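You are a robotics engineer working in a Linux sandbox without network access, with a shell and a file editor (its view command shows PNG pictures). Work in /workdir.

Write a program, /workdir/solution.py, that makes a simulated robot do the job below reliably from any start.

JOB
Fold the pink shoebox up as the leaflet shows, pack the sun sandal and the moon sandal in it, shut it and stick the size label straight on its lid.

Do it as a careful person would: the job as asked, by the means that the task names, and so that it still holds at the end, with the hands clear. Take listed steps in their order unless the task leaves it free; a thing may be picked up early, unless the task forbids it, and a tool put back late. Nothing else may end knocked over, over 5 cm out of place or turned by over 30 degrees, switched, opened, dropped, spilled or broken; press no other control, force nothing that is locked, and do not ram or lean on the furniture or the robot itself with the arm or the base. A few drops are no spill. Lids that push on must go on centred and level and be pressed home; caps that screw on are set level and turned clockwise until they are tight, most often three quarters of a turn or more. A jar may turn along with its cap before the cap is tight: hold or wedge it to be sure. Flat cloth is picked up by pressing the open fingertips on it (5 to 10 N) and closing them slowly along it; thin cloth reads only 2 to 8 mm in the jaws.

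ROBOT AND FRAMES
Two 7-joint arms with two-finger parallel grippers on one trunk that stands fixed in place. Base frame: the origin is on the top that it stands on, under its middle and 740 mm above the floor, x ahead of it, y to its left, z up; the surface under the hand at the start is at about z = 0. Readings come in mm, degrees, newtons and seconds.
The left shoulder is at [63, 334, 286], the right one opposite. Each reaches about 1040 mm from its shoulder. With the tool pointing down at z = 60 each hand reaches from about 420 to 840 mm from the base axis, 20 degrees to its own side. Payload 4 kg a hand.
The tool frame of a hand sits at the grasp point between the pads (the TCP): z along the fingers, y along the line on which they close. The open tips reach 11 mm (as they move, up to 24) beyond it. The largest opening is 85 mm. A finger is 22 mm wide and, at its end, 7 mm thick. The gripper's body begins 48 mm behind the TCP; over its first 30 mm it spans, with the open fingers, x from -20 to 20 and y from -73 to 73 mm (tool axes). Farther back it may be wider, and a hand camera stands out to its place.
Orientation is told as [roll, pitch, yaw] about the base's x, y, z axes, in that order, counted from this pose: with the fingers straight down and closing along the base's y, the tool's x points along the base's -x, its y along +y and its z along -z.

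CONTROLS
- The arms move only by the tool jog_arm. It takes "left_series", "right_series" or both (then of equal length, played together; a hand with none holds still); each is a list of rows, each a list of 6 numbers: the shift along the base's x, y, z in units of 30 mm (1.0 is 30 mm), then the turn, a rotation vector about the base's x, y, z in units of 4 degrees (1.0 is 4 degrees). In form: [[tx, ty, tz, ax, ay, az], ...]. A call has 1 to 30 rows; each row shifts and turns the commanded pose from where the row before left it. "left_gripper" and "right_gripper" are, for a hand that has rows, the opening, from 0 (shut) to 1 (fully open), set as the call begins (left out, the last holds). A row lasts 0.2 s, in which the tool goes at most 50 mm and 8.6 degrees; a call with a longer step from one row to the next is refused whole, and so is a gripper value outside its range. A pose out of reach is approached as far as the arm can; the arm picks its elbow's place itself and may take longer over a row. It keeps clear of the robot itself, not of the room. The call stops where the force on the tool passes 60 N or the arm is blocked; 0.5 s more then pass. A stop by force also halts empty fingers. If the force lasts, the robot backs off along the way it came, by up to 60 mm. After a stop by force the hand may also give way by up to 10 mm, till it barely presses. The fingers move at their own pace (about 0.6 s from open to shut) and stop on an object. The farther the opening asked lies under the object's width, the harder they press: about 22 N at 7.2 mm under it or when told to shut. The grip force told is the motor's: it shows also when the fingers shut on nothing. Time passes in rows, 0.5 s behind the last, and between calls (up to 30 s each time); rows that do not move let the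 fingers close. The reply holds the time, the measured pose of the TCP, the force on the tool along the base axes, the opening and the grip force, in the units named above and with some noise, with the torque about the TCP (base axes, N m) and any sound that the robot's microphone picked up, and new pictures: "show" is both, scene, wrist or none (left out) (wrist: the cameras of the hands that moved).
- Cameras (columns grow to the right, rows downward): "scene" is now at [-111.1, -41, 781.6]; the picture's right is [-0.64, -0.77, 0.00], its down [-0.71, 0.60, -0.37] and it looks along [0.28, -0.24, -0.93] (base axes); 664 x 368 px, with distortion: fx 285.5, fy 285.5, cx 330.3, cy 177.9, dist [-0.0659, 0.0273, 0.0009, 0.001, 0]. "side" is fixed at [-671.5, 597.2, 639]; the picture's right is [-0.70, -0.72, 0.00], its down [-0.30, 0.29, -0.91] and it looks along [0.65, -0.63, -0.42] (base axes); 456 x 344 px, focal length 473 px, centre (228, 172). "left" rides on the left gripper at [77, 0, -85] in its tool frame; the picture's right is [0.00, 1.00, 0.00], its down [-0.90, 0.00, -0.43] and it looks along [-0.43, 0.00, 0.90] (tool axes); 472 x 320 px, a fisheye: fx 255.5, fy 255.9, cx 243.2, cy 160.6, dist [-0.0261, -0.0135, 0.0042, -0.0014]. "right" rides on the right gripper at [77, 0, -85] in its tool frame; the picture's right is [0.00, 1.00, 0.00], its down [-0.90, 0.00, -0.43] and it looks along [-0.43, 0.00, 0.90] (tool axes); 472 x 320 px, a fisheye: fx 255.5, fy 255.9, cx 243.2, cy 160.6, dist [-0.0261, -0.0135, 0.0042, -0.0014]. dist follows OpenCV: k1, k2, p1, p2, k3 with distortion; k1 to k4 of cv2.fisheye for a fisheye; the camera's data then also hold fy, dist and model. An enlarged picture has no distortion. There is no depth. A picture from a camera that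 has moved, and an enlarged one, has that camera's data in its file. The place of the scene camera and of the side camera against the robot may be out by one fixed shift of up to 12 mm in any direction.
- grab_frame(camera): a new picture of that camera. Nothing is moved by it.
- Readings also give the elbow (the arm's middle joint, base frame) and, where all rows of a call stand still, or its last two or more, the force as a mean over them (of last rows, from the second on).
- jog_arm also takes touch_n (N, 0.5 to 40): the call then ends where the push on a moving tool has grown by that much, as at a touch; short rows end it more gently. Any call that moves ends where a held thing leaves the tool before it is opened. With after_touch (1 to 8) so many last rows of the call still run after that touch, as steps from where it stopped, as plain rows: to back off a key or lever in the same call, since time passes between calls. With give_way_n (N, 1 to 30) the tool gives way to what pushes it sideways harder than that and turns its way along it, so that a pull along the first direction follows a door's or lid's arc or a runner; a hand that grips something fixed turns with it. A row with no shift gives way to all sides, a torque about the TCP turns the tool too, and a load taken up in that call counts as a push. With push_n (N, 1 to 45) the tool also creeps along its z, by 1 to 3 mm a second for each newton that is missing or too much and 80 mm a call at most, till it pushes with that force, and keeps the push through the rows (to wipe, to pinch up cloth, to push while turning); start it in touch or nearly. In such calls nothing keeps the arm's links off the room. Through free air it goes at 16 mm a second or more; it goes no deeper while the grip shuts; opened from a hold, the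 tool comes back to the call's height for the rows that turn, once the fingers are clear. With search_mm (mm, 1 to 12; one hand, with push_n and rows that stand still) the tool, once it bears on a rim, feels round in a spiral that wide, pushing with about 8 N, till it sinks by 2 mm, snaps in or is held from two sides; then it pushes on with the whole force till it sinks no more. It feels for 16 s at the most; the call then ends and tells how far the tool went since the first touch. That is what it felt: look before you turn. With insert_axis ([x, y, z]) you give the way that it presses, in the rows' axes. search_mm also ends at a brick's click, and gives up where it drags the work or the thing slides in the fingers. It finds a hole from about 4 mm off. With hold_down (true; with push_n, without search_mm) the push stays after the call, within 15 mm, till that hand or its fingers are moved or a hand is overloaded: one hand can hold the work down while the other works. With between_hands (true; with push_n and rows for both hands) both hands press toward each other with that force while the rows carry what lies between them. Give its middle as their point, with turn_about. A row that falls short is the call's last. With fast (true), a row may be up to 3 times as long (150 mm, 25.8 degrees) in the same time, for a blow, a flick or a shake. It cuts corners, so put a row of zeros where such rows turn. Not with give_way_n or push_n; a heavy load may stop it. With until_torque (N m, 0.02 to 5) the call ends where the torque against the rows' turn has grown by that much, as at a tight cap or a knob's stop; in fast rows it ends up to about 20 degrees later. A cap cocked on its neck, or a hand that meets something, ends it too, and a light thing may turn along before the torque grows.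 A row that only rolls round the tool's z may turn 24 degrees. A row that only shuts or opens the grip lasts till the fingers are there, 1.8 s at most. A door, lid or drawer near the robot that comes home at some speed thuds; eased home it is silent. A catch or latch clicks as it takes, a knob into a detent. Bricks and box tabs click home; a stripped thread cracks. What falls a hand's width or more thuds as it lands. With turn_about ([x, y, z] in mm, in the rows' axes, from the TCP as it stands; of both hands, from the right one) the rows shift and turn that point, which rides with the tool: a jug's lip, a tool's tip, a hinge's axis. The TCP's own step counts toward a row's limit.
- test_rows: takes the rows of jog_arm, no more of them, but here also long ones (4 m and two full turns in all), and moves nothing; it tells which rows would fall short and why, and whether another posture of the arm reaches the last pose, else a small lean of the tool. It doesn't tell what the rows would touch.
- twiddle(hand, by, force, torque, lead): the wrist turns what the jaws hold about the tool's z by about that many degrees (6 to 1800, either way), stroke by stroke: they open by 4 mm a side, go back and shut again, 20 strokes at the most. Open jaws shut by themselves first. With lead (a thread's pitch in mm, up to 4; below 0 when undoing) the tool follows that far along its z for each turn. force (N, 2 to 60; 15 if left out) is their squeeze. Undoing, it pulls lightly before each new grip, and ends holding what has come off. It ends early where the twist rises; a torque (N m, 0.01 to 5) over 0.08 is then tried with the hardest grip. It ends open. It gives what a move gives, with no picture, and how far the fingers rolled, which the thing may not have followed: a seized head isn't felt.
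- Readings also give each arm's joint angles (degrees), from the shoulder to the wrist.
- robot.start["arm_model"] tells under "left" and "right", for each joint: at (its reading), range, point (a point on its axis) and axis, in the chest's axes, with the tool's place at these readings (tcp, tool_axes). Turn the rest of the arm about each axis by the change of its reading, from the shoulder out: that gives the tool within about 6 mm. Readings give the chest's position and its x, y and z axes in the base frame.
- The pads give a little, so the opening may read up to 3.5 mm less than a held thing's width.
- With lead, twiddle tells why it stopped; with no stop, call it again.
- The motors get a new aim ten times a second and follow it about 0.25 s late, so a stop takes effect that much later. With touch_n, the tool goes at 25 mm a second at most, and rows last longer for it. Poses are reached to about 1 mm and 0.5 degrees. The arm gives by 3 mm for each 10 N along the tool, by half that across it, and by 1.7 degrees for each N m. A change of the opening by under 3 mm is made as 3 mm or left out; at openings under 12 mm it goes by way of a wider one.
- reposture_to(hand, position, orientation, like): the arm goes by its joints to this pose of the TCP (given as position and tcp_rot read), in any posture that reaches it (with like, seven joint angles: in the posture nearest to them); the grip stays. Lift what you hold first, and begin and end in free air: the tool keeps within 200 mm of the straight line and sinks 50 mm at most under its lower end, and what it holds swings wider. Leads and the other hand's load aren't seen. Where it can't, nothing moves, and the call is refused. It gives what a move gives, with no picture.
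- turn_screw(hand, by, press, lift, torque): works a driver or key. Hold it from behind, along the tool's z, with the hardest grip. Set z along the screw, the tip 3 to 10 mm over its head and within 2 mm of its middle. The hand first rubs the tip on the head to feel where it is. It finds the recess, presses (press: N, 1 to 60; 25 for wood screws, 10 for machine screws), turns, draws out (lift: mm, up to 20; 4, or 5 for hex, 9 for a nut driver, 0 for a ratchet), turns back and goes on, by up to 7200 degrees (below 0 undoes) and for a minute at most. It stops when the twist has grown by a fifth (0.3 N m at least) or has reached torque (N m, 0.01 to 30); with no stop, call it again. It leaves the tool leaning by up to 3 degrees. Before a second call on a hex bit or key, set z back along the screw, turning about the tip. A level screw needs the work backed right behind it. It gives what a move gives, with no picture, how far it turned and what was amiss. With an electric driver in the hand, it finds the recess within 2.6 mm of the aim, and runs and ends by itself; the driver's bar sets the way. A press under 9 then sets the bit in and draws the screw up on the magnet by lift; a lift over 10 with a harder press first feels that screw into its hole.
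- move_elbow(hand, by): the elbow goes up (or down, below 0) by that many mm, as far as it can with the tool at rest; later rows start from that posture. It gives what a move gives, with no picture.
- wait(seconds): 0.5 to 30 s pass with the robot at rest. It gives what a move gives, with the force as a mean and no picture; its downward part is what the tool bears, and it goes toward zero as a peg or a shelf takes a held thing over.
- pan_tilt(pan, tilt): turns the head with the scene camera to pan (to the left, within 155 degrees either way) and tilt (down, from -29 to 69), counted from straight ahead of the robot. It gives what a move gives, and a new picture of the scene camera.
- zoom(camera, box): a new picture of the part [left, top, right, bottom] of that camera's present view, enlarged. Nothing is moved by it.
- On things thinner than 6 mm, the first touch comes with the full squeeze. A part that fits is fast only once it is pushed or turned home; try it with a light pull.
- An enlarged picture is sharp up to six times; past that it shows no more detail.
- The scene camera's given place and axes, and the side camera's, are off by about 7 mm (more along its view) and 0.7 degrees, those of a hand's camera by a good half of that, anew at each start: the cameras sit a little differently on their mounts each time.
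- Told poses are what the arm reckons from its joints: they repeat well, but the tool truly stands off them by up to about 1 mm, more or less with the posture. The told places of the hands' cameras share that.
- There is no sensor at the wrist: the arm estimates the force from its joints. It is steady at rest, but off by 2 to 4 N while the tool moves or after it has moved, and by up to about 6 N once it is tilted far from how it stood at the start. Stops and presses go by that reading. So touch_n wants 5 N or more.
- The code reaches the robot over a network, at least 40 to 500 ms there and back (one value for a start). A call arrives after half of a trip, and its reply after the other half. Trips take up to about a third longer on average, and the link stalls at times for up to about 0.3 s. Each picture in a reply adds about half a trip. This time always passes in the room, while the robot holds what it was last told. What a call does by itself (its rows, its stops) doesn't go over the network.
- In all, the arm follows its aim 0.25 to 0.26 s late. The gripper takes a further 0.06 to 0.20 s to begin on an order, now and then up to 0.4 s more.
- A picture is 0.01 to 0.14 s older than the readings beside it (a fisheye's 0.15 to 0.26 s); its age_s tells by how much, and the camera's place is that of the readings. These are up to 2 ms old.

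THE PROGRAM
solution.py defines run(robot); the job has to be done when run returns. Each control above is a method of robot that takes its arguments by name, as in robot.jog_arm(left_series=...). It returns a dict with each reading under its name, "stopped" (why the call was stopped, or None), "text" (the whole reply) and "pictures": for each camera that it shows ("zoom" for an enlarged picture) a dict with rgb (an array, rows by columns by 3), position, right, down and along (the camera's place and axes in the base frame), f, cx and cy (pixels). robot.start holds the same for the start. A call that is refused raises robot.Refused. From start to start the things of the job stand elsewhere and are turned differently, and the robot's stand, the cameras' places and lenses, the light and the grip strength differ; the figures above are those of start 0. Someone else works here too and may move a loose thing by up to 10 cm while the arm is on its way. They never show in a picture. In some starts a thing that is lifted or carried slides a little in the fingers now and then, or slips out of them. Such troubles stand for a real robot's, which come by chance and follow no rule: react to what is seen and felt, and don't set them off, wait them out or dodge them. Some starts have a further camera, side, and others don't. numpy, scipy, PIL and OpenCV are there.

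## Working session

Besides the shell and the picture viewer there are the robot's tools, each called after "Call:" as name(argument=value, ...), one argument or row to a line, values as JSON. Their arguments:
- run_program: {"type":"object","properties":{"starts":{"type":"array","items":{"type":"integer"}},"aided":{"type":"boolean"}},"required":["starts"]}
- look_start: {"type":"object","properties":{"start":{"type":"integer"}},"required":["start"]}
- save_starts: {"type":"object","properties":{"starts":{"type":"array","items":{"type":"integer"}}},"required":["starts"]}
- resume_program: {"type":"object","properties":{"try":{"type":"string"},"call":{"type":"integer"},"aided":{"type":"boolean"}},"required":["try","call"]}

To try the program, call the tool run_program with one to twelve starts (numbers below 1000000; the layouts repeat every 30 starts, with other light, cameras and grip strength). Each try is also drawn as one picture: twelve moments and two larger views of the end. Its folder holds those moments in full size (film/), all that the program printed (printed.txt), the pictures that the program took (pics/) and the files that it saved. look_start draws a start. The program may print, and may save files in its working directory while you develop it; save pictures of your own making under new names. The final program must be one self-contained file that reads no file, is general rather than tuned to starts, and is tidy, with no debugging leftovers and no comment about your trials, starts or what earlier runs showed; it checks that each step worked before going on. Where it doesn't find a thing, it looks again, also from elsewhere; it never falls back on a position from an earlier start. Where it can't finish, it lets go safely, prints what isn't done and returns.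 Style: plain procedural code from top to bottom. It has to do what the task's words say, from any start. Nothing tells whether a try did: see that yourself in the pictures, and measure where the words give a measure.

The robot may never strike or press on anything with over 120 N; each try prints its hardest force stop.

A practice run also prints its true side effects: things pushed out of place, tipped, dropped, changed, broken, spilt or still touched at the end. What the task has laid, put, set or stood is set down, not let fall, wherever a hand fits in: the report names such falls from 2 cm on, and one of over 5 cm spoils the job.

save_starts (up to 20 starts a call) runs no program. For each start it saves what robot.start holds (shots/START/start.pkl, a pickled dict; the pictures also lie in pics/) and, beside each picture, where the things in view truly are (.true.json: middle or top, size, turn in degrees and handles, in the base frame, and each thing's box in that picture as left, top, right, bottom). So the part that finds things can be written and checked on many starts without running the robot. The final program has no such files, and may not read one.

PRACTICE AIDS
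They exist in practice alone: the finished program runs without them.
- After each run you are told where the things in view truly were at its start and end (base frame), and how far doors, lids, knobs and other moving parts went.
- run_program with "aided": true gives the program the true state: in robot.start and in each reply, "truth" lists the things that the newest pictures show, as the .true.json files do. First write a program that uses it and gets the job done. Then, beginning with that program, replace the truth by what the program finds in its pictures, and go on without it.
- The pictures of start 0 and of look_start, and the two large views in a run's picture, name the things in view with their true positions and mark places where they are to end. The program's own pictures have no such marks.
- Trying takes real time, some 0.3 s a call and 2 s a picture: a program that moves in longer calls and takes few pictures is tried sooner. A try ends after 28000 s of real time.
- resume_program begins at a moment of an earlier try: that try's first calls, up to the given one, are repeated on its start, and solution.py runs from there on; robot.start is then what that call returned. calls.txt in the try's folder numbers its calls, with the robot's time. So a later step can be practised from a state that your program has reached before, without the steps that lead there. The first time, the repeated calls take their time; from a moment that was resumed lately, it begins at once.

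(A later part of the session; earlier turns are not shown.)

```bash
cd /workdir && cat src/a_geo.py src/b_arm.py
```

```text
"""Fold the pink shoebox, pack the two sandals, shut the lid and stick the size label on it.

Lengths are in mm and angles in degrees. A pose is a pair (position, axes as columns).
The box's own frame has u along the front wall, v toward the lid's hinge and z up.
"""
import itertools
from functools import partial

import cv2
import numpy as np
from scipy import ndimage, sparse
from scipy.spatial import KDTree
from scipy.spatial.transform import Rotation

# Everything that is known so far: the robot, its last readings and what has been seen.
WORLD = {}

X, Y, Z = np.eye(3)
HANDS = ('left', 'right')
OTHER = {'left': 'right', 'right': 'left'}


# ---------------------------------------------------------------- geometry

def vec(*values):
    return np.array(values, float)


def unit(v):
    return np.asarray(v, float) / np.linalg.norm(v)


def sin(angle):
    return np.sin(np.radians(angle))


def cos(angle):
    return np.cos(np.radians(angle))


def wrap(angle):
    return (angle + 180) % 360 - 180


def heading(v):
    return float(np.degrees(np.arctan2(v[1], v[0])))


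def yaw_of(pose):
    return heading(pose[1][:, 0])


def turn(axis, angle):
    return cv2.Rodrigues(unit(axis) * np.radians(angle))[0]


def level_pose(x, y, yaw, z=0.0):
    return vec(x, y, z), turn(Z, yaw)


def compose(a, b):
    return a[0] + a[1] @ b[0], a[1] @ b[1]


def inverse(a):
    return -a[1].T @ a[0], a[1].T


def place(pose, points):
    return pose[0] + np.asarray(points, float) @ pose[1].T


def shifted(pose, by):
    return pose[0] + by, pose[1]


def backed(pose, by):
    """The tool pose drawn back along the fingers."""
    return pose[0] - by * pose[1][:, 2], pose[1]


def swung(point, axis, angle):
    """The motion that turns things about an axis through a point."""
    axes = turn(axis, angle)
    return point - axes @ point, axes


def blend(a, b, share):
    twist = Rotation.from_matrix(b[1] @ a[1].T).as_rotvec()
    return a[0] + share * (b[0] - a[0]), Rotation.from_rotvec(share * twist).as_matrix() @ a[1]


def strayed(a, b, outline):
    """How far the corners of an outline in one pose are, at the most, from where they are in another."""
    return np.linalg.norm(place(a, at_height(outline, 0)) - place(b, at_height(outline, 0)), axis=1).max()


def rectangle(x0, x1, y0, y1):
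    return np.array([(x0, y0), (x1, y0), (x1, y1), (x0, y1)], float)


def at_height(outline, z):
    return np.c_[outline, np.full(len(outline), z)]


def outward_normals(outline):
    edges = np.roll(outline, -1, 0) - outline
    normals = np.c_[edges[:, 1], -edges[:, 0]] / np.linalg.norm(edges, axis=1)[:, None]
    return normals * np.sign(np.sum(normals * (outline - outline.mean(0)), 1))[:, None]


def prism(pose, outline, low, high):
    """A solid: a convex outline in the pose's x-y plane, drawn out along its z."""
    outline = np.asarray(outline, float)
    normals = outward_normals(outline)
    planes = np.vstack([at_height(normals, 0), Z]) @ pose[1].T
    offsets = np.r_[np.sum(normals * outline, 1), (low + high) / 2] + planes @ pose[0]
    return {'pose': pose, 'outline': outline, 'half': float(high - low) / 2,
            'planes': np.float32(planes), 'offsets': np.float32(offsets[:, None])}


def distance_to(solid, points):
    beyond = solid['planes'] @ np.asarray(points, np.float32).reshape(-1, 3).T - solid['offsets']
    side, cap = beyond[:-1].max(0), np.abs(beyond[-1]) - solid['half']
    outside = np.sqrt(np.maximum(side, 0) ** 2 + np.maximum(cap, 0) ** 2)
    return (outside + np.minimum(np.maximum(side, cap), 0)).reshape(points.shape[:-1])


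ORIGIN = level_pose(0, 0, 0)


# ---------------------------------------------------------------- the blank

CARD = 1.6
WALL_V, WALL_TOP, SIDE_U, EAR_U, WING_U = 60.0, 128.0, 88.2, 86.0, 80.0
ROLL_U, INNER_U, INNER_END, TUCK_V, TUCK_END = 156.3, 161.0, 227.5, 245.7, 309.0


def blank_panels():
    """Each panel's parent, a point on its crease, the crease's axis and its outline when flat."""
    panels = {
        'base': (None, (0, 0), X, rectangle(-SIDE_U, SIDE_U, -WALL_V, WALL_V)),
        'front': ('base', (0, -WALL_V), -X, rectangle(-EAR_U, EAR_U, -127.6, -WALL_V)),
        'back': ('base', (0, WALL_V), X, rectangle(-EAR_U, EAR_U, WALL_V, WALL_TOP)),
        'lid': ('back', (0, WALL_TOP), X, rectangle(-WING_U, WING_U, WALL_TOP, TUCK_V)),
        'tuck': ('lid', (0, TUCK_V), X,
                 [(-76, TUCK_V), (76, TUCK_V), (76, 289), (70, 303), (56, TUCK_END),
                  (-56, TUCK_END), (-70, 303), (-76, 289)]),
    }
    ear = np.array([(EAR_U, 62), (137.5, 62), (141.5, 66), (141.5, 111), (117.5, 125), (EAR_U, 126.5)])
    wing = np.array([(WING_U, 131.5), (88, 132.5), (98, 136.5), (110, 143.5), (124, 158),
                     (139.6, 180.5), (139.6, 221), (WING_U, 242)])
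    inner = np.array([(INNER_U, -58), (INNER_END, -55), (INNER_END, 55), (INNER_U, 58)])
    for side in (1, -1):
        axis = -side * Y
        panels['front ear', side] = ('front', (side * EAR_U, 0), axis, ear * (side, -1))
        panels['back ear', side] = ('back', (side * EAR_U, 0), axis, ear * (side, 1))
        panels['outer', side] = ('base', (side * SIDE_U, 0), axis,
                                 rectangle(SIDE_U, ROLL_U, -61, 61) * (side, 1))
        panels['rim', side] = (('outer', side), (side * ROLL_U, 0), axis,
                               rectangle(ROLL_U, INNER_U, -58, 58) * (side, 1))
        panels['inner', side] = (('rim', side), (side * INNER_U, 0), axis, inner * (side, 1))
        panels['wing', side] = ('lid', (side * WING_U, 0), axis, wing * (side, 1))
    return {name: (parent, vec(*point, CARD / 2), axis, np.array(outline, float))
            for name, (parent, point, axis, outline) in panels.items()}


PANELS = blank_panels()


def panel_poses(folds, pose=ORIGIN):
    """For each panel, the motion from where it lies in the flat blank to where it is."""
    poses = {'base': pose}
    for name, (parent, point, axis, _) in PANELS.items():
        if parent:
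            poses[name] = compose(poses[parent], swung(point, axis, folds[name]))
    return poses


def box_solids(changes=None, but=()):
    """The panels that stand off the table, as they are or with some folds changed."""
    if 'box' not in WORLD:
        return []
    poses = panel_poses({**WORLD['folds'], **(changes or {})}, WORLD['box'])
    return [prism(poses[name], PANELS[name][3], 0, CARD) for name in PANELS
            if name not in but and place(poses[name], at_height(PANELS[name][3], 0))[:, 2].max() > 6]


# ---------------------------------------------------------------- the arms

SIDE = {'left': 1, 'right': -1}
SHOULDER = {'left': vec(60, 330, 285.7), 'right': vec(60, -330, 285.7)}
UPPER_ARM, FOREARM, HAND = 420.8, 314.4, 309.5
JOINT_HIGH = vec(175, 126, 175, 145, 175, 117, 175)
JOINT_LOW = vec(-175, -126, -175, 12, -175, -117, -175)
DOWN = np.diag([-1.0, 1.0, -1.0])
HEAD = vec(-110, 0, 790)
MAST = [prism(ORIGIN, [(52 * cos(a), 52 * sin(a)) for a in range(0, 360, 45)], 0, 85),
        prism(ORIGIN, rectangle(-120, 75, -34, 34), 80, 115),
        prism((vec(-5, 0, 100), turn(Y, -12)), rectangle(-25, 25, -25, 25), 0, 720),
        prism(ORIGIN, rectangle(-260, -50, -105, 105), 730, 950)]
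FINGER_BALLS, HAND_BALLS = 4, 20
BULK = [0, 6, 7, 10, 11, 13, 14, 15, 17, 19, 21, 23]
CLUTTER_TOP = 75.0


def tip_reach(opening):
    """How far the fingertips stand beyond the TCP."""
    return np.sqrt(57.5 ** 2 - (opening / 2 - 5.7) ** 2) - 33.0


def tool_axes(along, across):
    """Tool axes with the fingers pointing along one direction and closing across another."""
    z = unit(along)
    y = unit(across - z * (across @ z))
    return np.c_[np.cross(y, z), y, z]


def tip_at(point, axes, opening=0.0, x=0.0, y=0.0):
    """The tool pose that puts a spot on the end of the fingers at a point."""
    return point - axes @ vec(x, y, tip_reach(opening)), axes


def hand_balls(opening):
    """Balls (x, y, z, radius) in the tool frame that cover the hand, the fingers first."""
    pairs = [(0, opening / 2 + 2, 10, 12), (0, opening / 2 + 8, -15, 15), (0, opening / 4 + 30, -42, 18),
             (0, 50, -66, 21), (0, 22, -88, 25), (58, 28, -155, 27)]
    singles = [(0, 0, -74, 22), (0, 0, -124, 41), (-42, 0, -103, 23), (82, 0, -101, 21),
               (0, 0, -170, 40), (0, 0, -215, 40), (0, 0, -260, 48), (0, 0, -HAND, 58)]
    return np.array([(x, s * y, z, r) for x, y, z, r in pairs for s in (1, -1)] + singles, float)


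def about_z(a):
    c, s, o = np.cos(a), np.sin(a), np.zeros_like(a)
    return np.stack([c, -s, o, s, c, o, o, o, o + 1], -1).reshape(np.shape(a) + (3, 3))


def about_y(a):
    c, s, o = np.cos(a), np.sin(a), np.zeros_like(a)
    return np.stack([c, o, s, o, o + 1, o, -s, o, c], -1).reshape(np.shape(a) + (3, 3))


def forward(hand, joints):
    """Elbow, wrist, TCP, tool axes and joint axes for any number of postures."""
    s, a = SIDE[hand], np.radians(joints)
    frames = [about_z(-s * a[..., 0])]
    for i in range(1, 7):
        frames.append(frames[-1] @ (about_y(a[..., i]) if i % 2 else about_z(s * a[..., i])))
    elbow = SHOULDER[hand] + UPPER_ARM * frames[1][..., 2]
    wrist = elbow + FOREARM * frames[3][..., 2]
    spindles = [f[..., 1] if i % 2 else (s if i else -s) * f[..., 2] for i, f in enumerate(frames)]
    return elbow, wrist, wrist + HAND * frames[6][..., 2], frames[6] * (-1, -1, 1), np.stack(spindles, -2)


def postures(hand, position, axes, twist, flip):
    """Joint angles for tool poses, given the upper arm's twist and the way the wrist bends."""
    s = SIDE[hand]
    w = position - HAND * axes[..., 2] - SHOULDER[hand]
    a4 = np.arccos(np.clip((np.sum(w * w, -1) - UPPER_ARM ** 2 - FOREARM ** 2)
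                           / (2 * UPPER_ARM * FOREARM), -1, 1))
    a3 = np.full_like(a4, s * np.radians(twist))
    x, y = FOREARM * np.sin(a4) * np.cos(a3), FOREARM * np.sin(a4) * np.sin(a3)
    z = UPPER_ARM + FOREARM * np.cos(a4)
    a2 = np.arccos(np.clip(w[..., 2] / np.hypot(x, z), -1, 1)) - np.arctan2(x, z)
    a1 = np.arctan2(w[..., 1], w[..., 0]) - np.arctan2(y, x * np.cos(a2) + z * np.sin(a2))
    rest = np.swapaxes(about_z(a1) @ about_y(a2) @ about_z(a3) @ about_y(a4), -1, -2) @ (axes * (-1, -1, 1))
    a5 = np.arctan2(flip * rest[..., 1, 2], flip * rest[..., 0, 2])
    a6 = flip * np.arccos(np.clip(rest[..., 2, 2], -1, 1))
    a7 = np.arctan2(flip * rest[..., 2, 1], -flip * rest[..., 2, 0])
    return wrap(np.degrees(np.stack([-s * a1, a2, s * a3, a4, s * a5, a6, s * a7], -1)))


def follow(hand, joints, position, axes):
    """The postures that small jogs to these poses lead to, and by how much they miss them."""
    for _ in range(2):
        elbow, wrist, tcp, now, spindles = forward(hand, joints)
        pivots = np.stack([np.broadcast_to(SHOULDER[hand], tcp.shape)] * 3 + [elbow] + [wrist] * 3, 1)
        jacobian = np.concatenate([np.cross(spindles, tcp[:, None] - pivots) / 300, spindles], 2)
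        error = np.c_[(position - tcp) / 300, np.cross(now, axes, axis=1).sum(2) / 2]
        square = np.swapaxes(jacobian, 1, 2) @ jacobian + 1e-4 * np.eye(6)
        joints = joints + np.degrees(jacobian @ np.linalg.solve(square, error[..., None]))[..., 0]
    return joints, 300 * np.linalg.norm(error, axis=1)


def arm_balls(hand, joints, opening=85.0):
    """Centres and radii of balls that cover the hand, the arm and what the hand carries."""
    elbow, wrist, tcp, axes, _ = forward(hand, joints)
    local = np.vstack([hand_balls(opening), WORLD['load'][hand]])
    riding = tcp[..., None, :] + local[:, :3] @ np.swapaxes(axes, -1, -2)
    links = [wrist + share * (elbow - wrist) for share in (0.25, 0.5, 0.75, 1)]
    links += [elbow + share * (SHOULDER[hand] - elbow) for share in (0.2, 0.4, 0.6, 0.8, 1)]
    links += [np.broadcast_to(SHOULDER[hand] - drop * Z, tcp.shape) for drop in (70, 130, 190, 250)]
    centres = np.concatenate([riding[..., :HAND_BALLS, :], np.stack(links, -2), riding[..., HAND_BALLS:, :]], -2)
    radii = np.r_[local[:HAND_BALLS, 3], 45, 46, 52, 68, 56, 50, 50, 56, 66, 54, 52, 52, 52, local[HAND_BALLS:, 3]]
    return centres, radii


def gap_between(a, b):
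    """The least gap between each set of balls in a and all the balls in b."""
    ours, others = np.float32(a[0]).reshape(-1, 3), np.float32(b[0]).reshape(-1, 3)
    gaps = -2 * others @ ours.T + np.sum(ours ** 2, 1) + np.sum(others ** 2, 1)[:, None]
    gaps = np.sqrt(np.abs(gaps)) - np.resize(np.float32(b[1]), (len(others), 1))
    return (gaps.min(0).reshape(a[0].shape[:-1]) - a[1]).min(-1)


def free_space(points, mast=MAST):
    """How far points are from the mast, the room and the things on the table."""
    points = np.float32(points)
    cells = np.clip(cell_of(points) + 0.5, 0, len(GRID) - 1).astype(int)
    room = np.hypot(WORLD['elbow room'][cells[..., 1], cells[..., 0]], np.maximum(points[..., 2] - CLUTTER_TOP, 0))
    for solid in mast + list(WORLD['solids'].values()):
        room = np.minimum(room, distance_to(solid, points))
    return room


def beside_post(hand, points):
    """How far points are from the post that an arm stands on."""
    off = points - SHOULDER[hand]
    return np.sqrt(off[..., 0] ** 2 + off[..., 1] ** 2 + np.maximum(off[..., 2], 0) ** 2) - 58


def off_card(balls, card, fingers_touch):
    """The room between each set of balls and some card, which may be passed more closely than hard things."""
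    gaps = np.full(balls[0].shape[:-1], np.inf, np.float32)
    for solid in card:
        gaps = np.minimum(gaps, distance_to(solid, balls[0]))
    return (gaps - balls[1]).min(-1) + WORLD['leeway'] + 7 * fingers_touch


def clearance(hand, balls, card, fingers_touch):
    """The least room that each posture leaves."""
    centres, radii = np.float32(balls[0]), np.float32(balls[1])
    loose, far = np.r_[:HAND_BALLS + 7, HAND_BALLS + 13:len(radii)], np.r_[:HAND_BALLS, HAND_BALLS + 13:len(radii)]
    room = np.minimum((beside_post(hand, centres[..., far, :]) - radii[far]).min(-1),
                      (beside_post(OTHER[hand], centres[..., loose, :]) - radii[loose]).min(-1) - 8)
    body = slice(FINGER_BALLS, HAND_BALLS + 4)
    room = np.minimum(room, (centres[..., body, 2] - radii[body]).min(-1) + 8)
    room = np.minimum(room, (free_space(centres[..., loose, :]) - radii[loose]).min(-1))
    if len(WORLD['load'][hand]):
        room = np.minimum(room, 10 - distance_to(WORLD['table'], centres[..., HAND_BALLS + 13:, :]).max(-1))
    near = np.r_[FINGER_BALLS if fingers_touch else 0:HAND_BALLS + 2, HAND_BALLS + 13:len(radii)]
    return np.minimum(room, off_card((centres[..., near, :], radii[near]), card, fingers_touch))


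# ---------------------------------------------------------------- moving

def note(reply):
    if 'left_position' in reply:
        WORLD['reading'] = reply
    WORLD['clicks'] += any(line.startswith('heard') and 'click' in line for line in reply.get('text', '').split('\n'))
    return reply


def reading(hand, name):
    return np.array(WORLD['reading'][f'{hand}_{name}'], float)


def tool_pose(hand):
    axes = Rotation.from_euler('xyz', reading(hand, 'tcp_rot'), degrees=True).as_matrix() @ DOWN
    return reading(hand, 'position'), axes


def pause(seconds):
    note(WORLD['robot'].wait(seconds=seconds))


def jog_rows(start, poses, step):
    rows = []
    for pose in poses:
        shift = pose[0] - start[0]
        twist = np.degrees(Rotation.from_matrix(pose[1] @ start[1].T).as_rotvec())
        count = int(max(np.linalg.norm(shift) / step, np.linalg.norm(twist) / 8)) + 1
        rows += [(np.r_[shift / 30, twist / 4] / count, blend(start, pose, (i + 1) / count)) for i in range(count)]
        start = pose
    return rows


def move(hand, poses, step=25.0, opening=None, **options):
    """Jog a hand through poses, by at most step mm a row. Returns why it stopped early, if it did."""
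    rows = jog_rows(WORLD['aim'][hand], poses, step)
    grip = {} if opening is None else {f'{hand}_gripper': opening / 85}
    while rows:
        series = {f'{hand}_series': [row.tolist() for row, _ in rows[:30]]}
        stopped = note(WORLD['robot'].jog_arm(**series, **grip, **options))['stopped']
        grip = {}
        if stopped:
            WORLD['aim'][hand] = tool_pose(hand)
            if 'held thing' not in stopped or len(WORLD['load'][hand]):
                return stopped
            done = int(np.argmin([np.linalg.norm(pose[0] - tool_pose(hand)[0]) for _, pose in rows[:30]]))
            rows = jog_rows(WORLD['aim'][hand], [pose for _, pose in rows[min(done + 1, len(rows) - 1):]], 45)
        else:
            WORLD['aim'][hand], rows = rows[:30][-1][1], rows[30:]
    if np.linalg.norm(WORLD['aim'][hand][0] - tool_pose(hand)[0]) > 20:
        WORLD['aim'][hand] = tool_pose(hand)
        return 'it fell short'
    return None


def set_opening(hand, opening):
    move(hand, [WORLD['aim'][hand]], opening=opening)


def joint_span(a, b):
    return np.abs((b - a) * (1.5, 1.5, 1, 1, 0.6, 0.8, 0.5)).max(-1)


def elbow_room(hand, joints, blocker):
    """How far the arm, as it is now, would be from everything in each of some postures."""
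    balls = arm_balls(hand, joints, float(reading(hand, 'opening')))
    return np.minimum(clearance(hand, balls, box_solids(), False), gap_between(balls, blocker))


def free_legs(hand, starts, ends, blocker, margin):
    """Which straight joint-space legs keep the margin from everything."""
    starts, ends = np.broadcast_arrays(np.atleast_2d(starts), np.atleast_2d(ends))
    free = np.ones(len(starts), bool)
    for count in (7, int(joint_span(starts, ends).max() / 4) + 3):
        if free.any():
            joints = starts[free, None] + np.linspace(0, 1, count)[1:, None] * (ends - starts)[free, None]
            free[free] = elbow_room(hand, joints, blocker).min(1) > margin
    return free


def route(hand, start, goal, other_joints, apart):
    """Postures that lead from start to goal past everything, or None."""
    if joint_span(start, goal) < 0.5:
        return []
    blocker = arm_balls(OTHER[hand], other_joints, float(reading(OTHER[hand], 'opening')))
    ends = arm_balls(hand, np.array([start, goal]), float(reading(hand, 'opening')))
    gaps = gap_between(ends, blocker)
    room = np.minimum(clearance(hand, ends, box_solids(), False), gaps)
    if room[1] < 0 or gaps[1] < apart:
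        return None
    margin = min(25.0, room.min() - 3)
    if free_legs(hand, start, goal, blocker, margin)[0]:
        return [goal]
    random, trees = WORLD['random'], ([[start]], [[goal]])
    for spread in (12, 25, 40, 40, 55, 55):
        vias = start + random.uniform(0, 1, (500, 1)) * (goal - start) + random.normal(0, spread, (500, 7))
        vias = np.clip(vias - vec(0, spread / 2, 0, spread / 2, 0, 0, 0), JOINT_LOW + 8, JOINT_HIGH - 8)
        vias = vias[(vias[:, 1] > -40) & (np.abs(vias[:, 5]) > 12) & (elbow_room(hand, vias, blocker) > margin + 10)]
        vias = vias[np.argsort(joint_span(start, vias) + joint_span(vias, goal))[:80]]
        out, back = (branches(hand, tree, vias, blocker, margin) for tree in trees)
        for i in sorted(set(out) & set(back), key=lambda i: (len(out[i] + back[i]), i))[:1]:
            return out[i][1:] + back[i][-2::-1]
    return None


def branches(hand, tree, vias, blocker, margin):
    """Grow a tree of paths to postures, from its root or else from its nearest end. Returns the new paths by posture."""
    nearest, paths = joint_span(vias[:, None], np.array([path[-1] for path in tree])).argmin(1), {}
    for origins in (nearest, 0 * nearest)[:1 + nearest.any()]:
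        free = free_legs(hand, np.array([tree[i][-1] for i in origins]), vias, blocker, margin) if len(vias) else []
        paths.update({i: tree[origins[i]] + [vias[i]] for i in np.nonzero(free)[0]})
    tree += paths.values()
    return paths


def reposture(hand, start, goal):
    """Go along a straight joint-space leg, in pieces over which the tool keeps near a line. Returns whether it arrived."""
    track = forward(hand, start + np.linspace(0, 1, 11)[:, None] * (goal - start))[2]
    bulge = np.linalg.norm(track - np.linspace(track[0], track[-1], 11), axis=1).max()
    if bulge < 110 and track[:, 2].min() > min(track[0, 2], track[-1, 2]) - 30:
        position, axes = forward(hand, goal)[2:4]
        orientation = Rotation.from_matrix(axes @ DOWN).as_euler('xyz', degrees=True)
        try:
            stopped = note(WORLD['robot'].reposture_to(hand=hand, position=position.tolist(),
                                                       orientation=orientation.tolist(), like=goal.tolist()))['stopped']
            WORLD['aim'][hand] = tool_pose(hand) if stopped else (position, axes)
            return not stopped
        except WORLD['robot'].Refused:
            if joint_span(start, goal) < 30:
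                return False
    return reposture(hand, start, (start + goal) / 2) and reposture(hand, (start + goal) / 2, goal)


def rests(hand):
    """Ways for a hand that has nothing to do: stay, or wait high up and out of the head's view."""
    now = reading(hand, 'joint angles')
    joints = np.array([now] + [(swing, lean, 0, bend, 0, min(110, 180 - lean - bend), np.clip(now[6], -150, 150))
                               for swing in range(-160, 161, 20) for lean, bend in ((5, 90), (20, 70), (-15, 95))])
    centres, radii = arm_balls(hand, joints)
    room = clearance(hand, (centres, radii), box_solids(), False)
    costs = 0.15 * joint_span(now, joints) + np.maximum(0, 60 - room)
    costs[0] = 0
    if 'box' in WORLD:
        sight = np.linspace(HEAD, WORLD['box'][0], 10), np.linspace(0, 200, 10)
        costs += 0.5 * np.maximum(0, -gap_between((centres[:, :HAND_BALLS + 7], radii[:HAND_BALLS + 7]), sight))
    return [{'hand': hand, 'joints': joints[i], 'balls': (centres[i:i + 1], radii), 'cost': costs[i]}
            for i in np.argsort(costs) if i == 0 or room[i] > 25]


def itinerary(goals):
    """Legs that bring both arms to their goal postures, one arm at a time, or None."""
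    orders = [[(hand, goals[hand]), (OTHER[hand], goals[OTHER[hand]])] for hand in HANDS]
    for hand in HANDS:
        busy = arm_balls(OTHER[hand], np.linspace(reading(OTHER[hand], 'joint angles'), goals[OTHER[hand]], 6))
        aside = [rest['joints'] for rest in rests(hand) if gap_between(rest['balls'], busy).min() > 70]
        orders += [[(hand, joints), (OTHER[hand], goals[OTHER[hand]]), (hand, goals[hand])] for joints in aside[:1]]
    for order in orders:
        now, legs = {hand: reading(hand, 'joint angles') for hand in HANDS}, []
        for hand, goal in order:
            settled = joint_span(now[OTHER[hand]], goals[OTHER[hand]]) < 0.5
            stops = route(hand, now[hand], goal, now[OTHER[hand]], 0 if settled else 45)
            if stops is None:
                break
            legs += [(hand, a, b) for a, b in zip([now[hand]] + stops, stops)]
            now[hand] = goal
        else:
            return legs
    return None


def way(poses, opening=0.0, cost=0.0, hands=HANDS, touch=True, **details):
    """One manner of doing a stroke: the tool poses from its start in free air to its end."""
    return {'poses': poses, 'opening': opening, 'cost': cost, 'hands': hands, 'touch': touch, **details}


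def evenly(poses, count):
    """Positions and axes at even steps along a list of poses."""
    positions = np.array([pose[0] for pose in poses + poses[-1:]])
    turns = Rotation.from_matrix(np.array([pose[1] for pose in poses + poses[-1:]]))
    twists = (turns[1:] * turns[:-1].inv()).as_rotvec()
    lengths = np.linalg.norm(np.diff(positions, axis=0), axis=1) + 200 * np.linalg.norm(twists, axis=1) + 1e-6
    marks = np.interp(np.linspace(0, lengths.sum(), count), np.r_[0, np.cumsum(lengths)], np.arange(len(positions)))
    index = np.minimum(marks.astype(int), len(poses) - 1)
    share = (marks - index)[:, None]
    return (positions[index] + share * (positions[index + 1] - positions[index]),
            (Rotation.from_rotvec(share * twists[index]) * turns[index]).as_matrix())


def options(hand, ways, frame, card, from_here=False):
    """The ways that this hand can go through, each with a posture to start in, the best first."""
    ways = [w for w in ways if w['hands'] == (hand,) or hand in w['hands'] and not len(WORLD['load'][hand])]
    if not ways:
        return []
    count = int(np.clip(max(len(jog_rows(w['poses'][0], w['poses'], 30)) for w in ways[:3]), 3, 70))
    tracks = [evenly([compose(frame, pose) for pose in w['poses']], count) for w in ways]
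    positions, axes = np.array([t[0] for t in tracks]), np.array([t[1] for t in tracks])
    now = reading(hand, 'joint angles')
    seeds = [np.tile(now, (len(ways), 1))] if from_here else [
        postures(hand, positions[:, 0], axes[:, 0], twist, flip)
        for twist in (0, 30, -30, 65, -65) for flip in (1, -1)]
    index, joints = np.tile(np.arange(len(ways)), len(seeds)), np.concatenate(seeds)[:, None]
    for i in range(count):
        reached, miss = follow(hand, joints[:, -1], positions[index, i], axes[index, i])
        good = ((miss < 10) & (np.abs(reached - joints[:, -1]).max(1) < 35)
                & np.all((reached > JOINT_LOW + 2) & (reached < JOINT_HIGH - 2), 1))
        index, joints = index[good], np.concatenate([joints, reached[:, None]], 1)[good]
        if not len(index):
            return []
    joints = joints[:, 1:]
    centres, radii = arm_balls(hand, joints, ways[0]['opening'])
    room = clearance(hand, (centres, radii), card, ways[0]['touch']).min(1)
    slack = np.minimum(joints - JOINT_LOW, JOINT_HIGH - joints).min(1)
    costs = (np.array([w['cost'] for w in ways])[index] + np.maximum(0, 35 - room)
             + np.maximum(0, vec(15, 15, 15, 6, 25, 12, 25) - slack).sum(1) + 0.1 * np.abs(joints[:, 0, 2])
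             + np.maximum(0, 20 - np.abs(joints[..., 5]).min(1)) + 0.06 * joint_span(now, joints[:, 0]))
    return [{**ways[index[i]], 'hand': hand, 'joints': joints[i, 0], 'room': room[i],
             'balls': (centres[i], radii), 'cost': costs[i]} for i in np.argsort(costs) if room[i] > 8]


def pairings(ways, helps=None, frame=ORIGIN, card=None, help_card=None):
    """Pairs of a way for one hand and a way for the other that keep clear of each other, the best first."""
    card = box_solids() if card is None else card
    found = []
    for hand in HANDS:
        works = options(hand, ways, frame, card)[:60]
        if not works:
            continue
        helpers = rests(OTHER[hand]) if helps is None else options(
            OTHER[hand], helps, frame, card if help_card is None else help_card)[:250]
        if not helpers:
            continue
        middles = np.array([h['balls'][0][len(h['balls'][0]) // 2, BULK] for h in helpers]), helpers[0]['balls'][1][BULK]
        for work in works:
            if len(found) > 5 and work['cost'] + helpers[0]['cost'] > sorted(f[0] for f in found)[5]:
                break
            rough = gap_between(middles, (work['balls'][0][::3, BULK], work['balls'][1][BULK]))
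            ranks = np.array([h['cost'] for h in helpers]) + np.maximum(0, 45 - rough)
            for i in [i for i in np.argsort(ranks) if rough[i] > 12][:4]:
                gap = gap_between(helpers[i]['balls'], work['balls']).min()
                if gap > 12:
                    found.append((work['cost'] + helpers[i]['cost'] + max(0, 45 - gap), work, helpers[i]))
                    break
    return sorted(found, key=lambda pairing: pairing[0])


def get_ready(found):
    """Bring both hands to the start of the best pairing that can be reached. Returns its two ways."""
    for _, work, helper in found[:1] + found[:6]:
        legs = itinerary({w['hand']: w['joints'] for w in (work, helper)})
        if legs is not None and all(reposture(*part) for part in legs):
            return work, helper
    raise RuntimeError('the hands find no way to the work')
```

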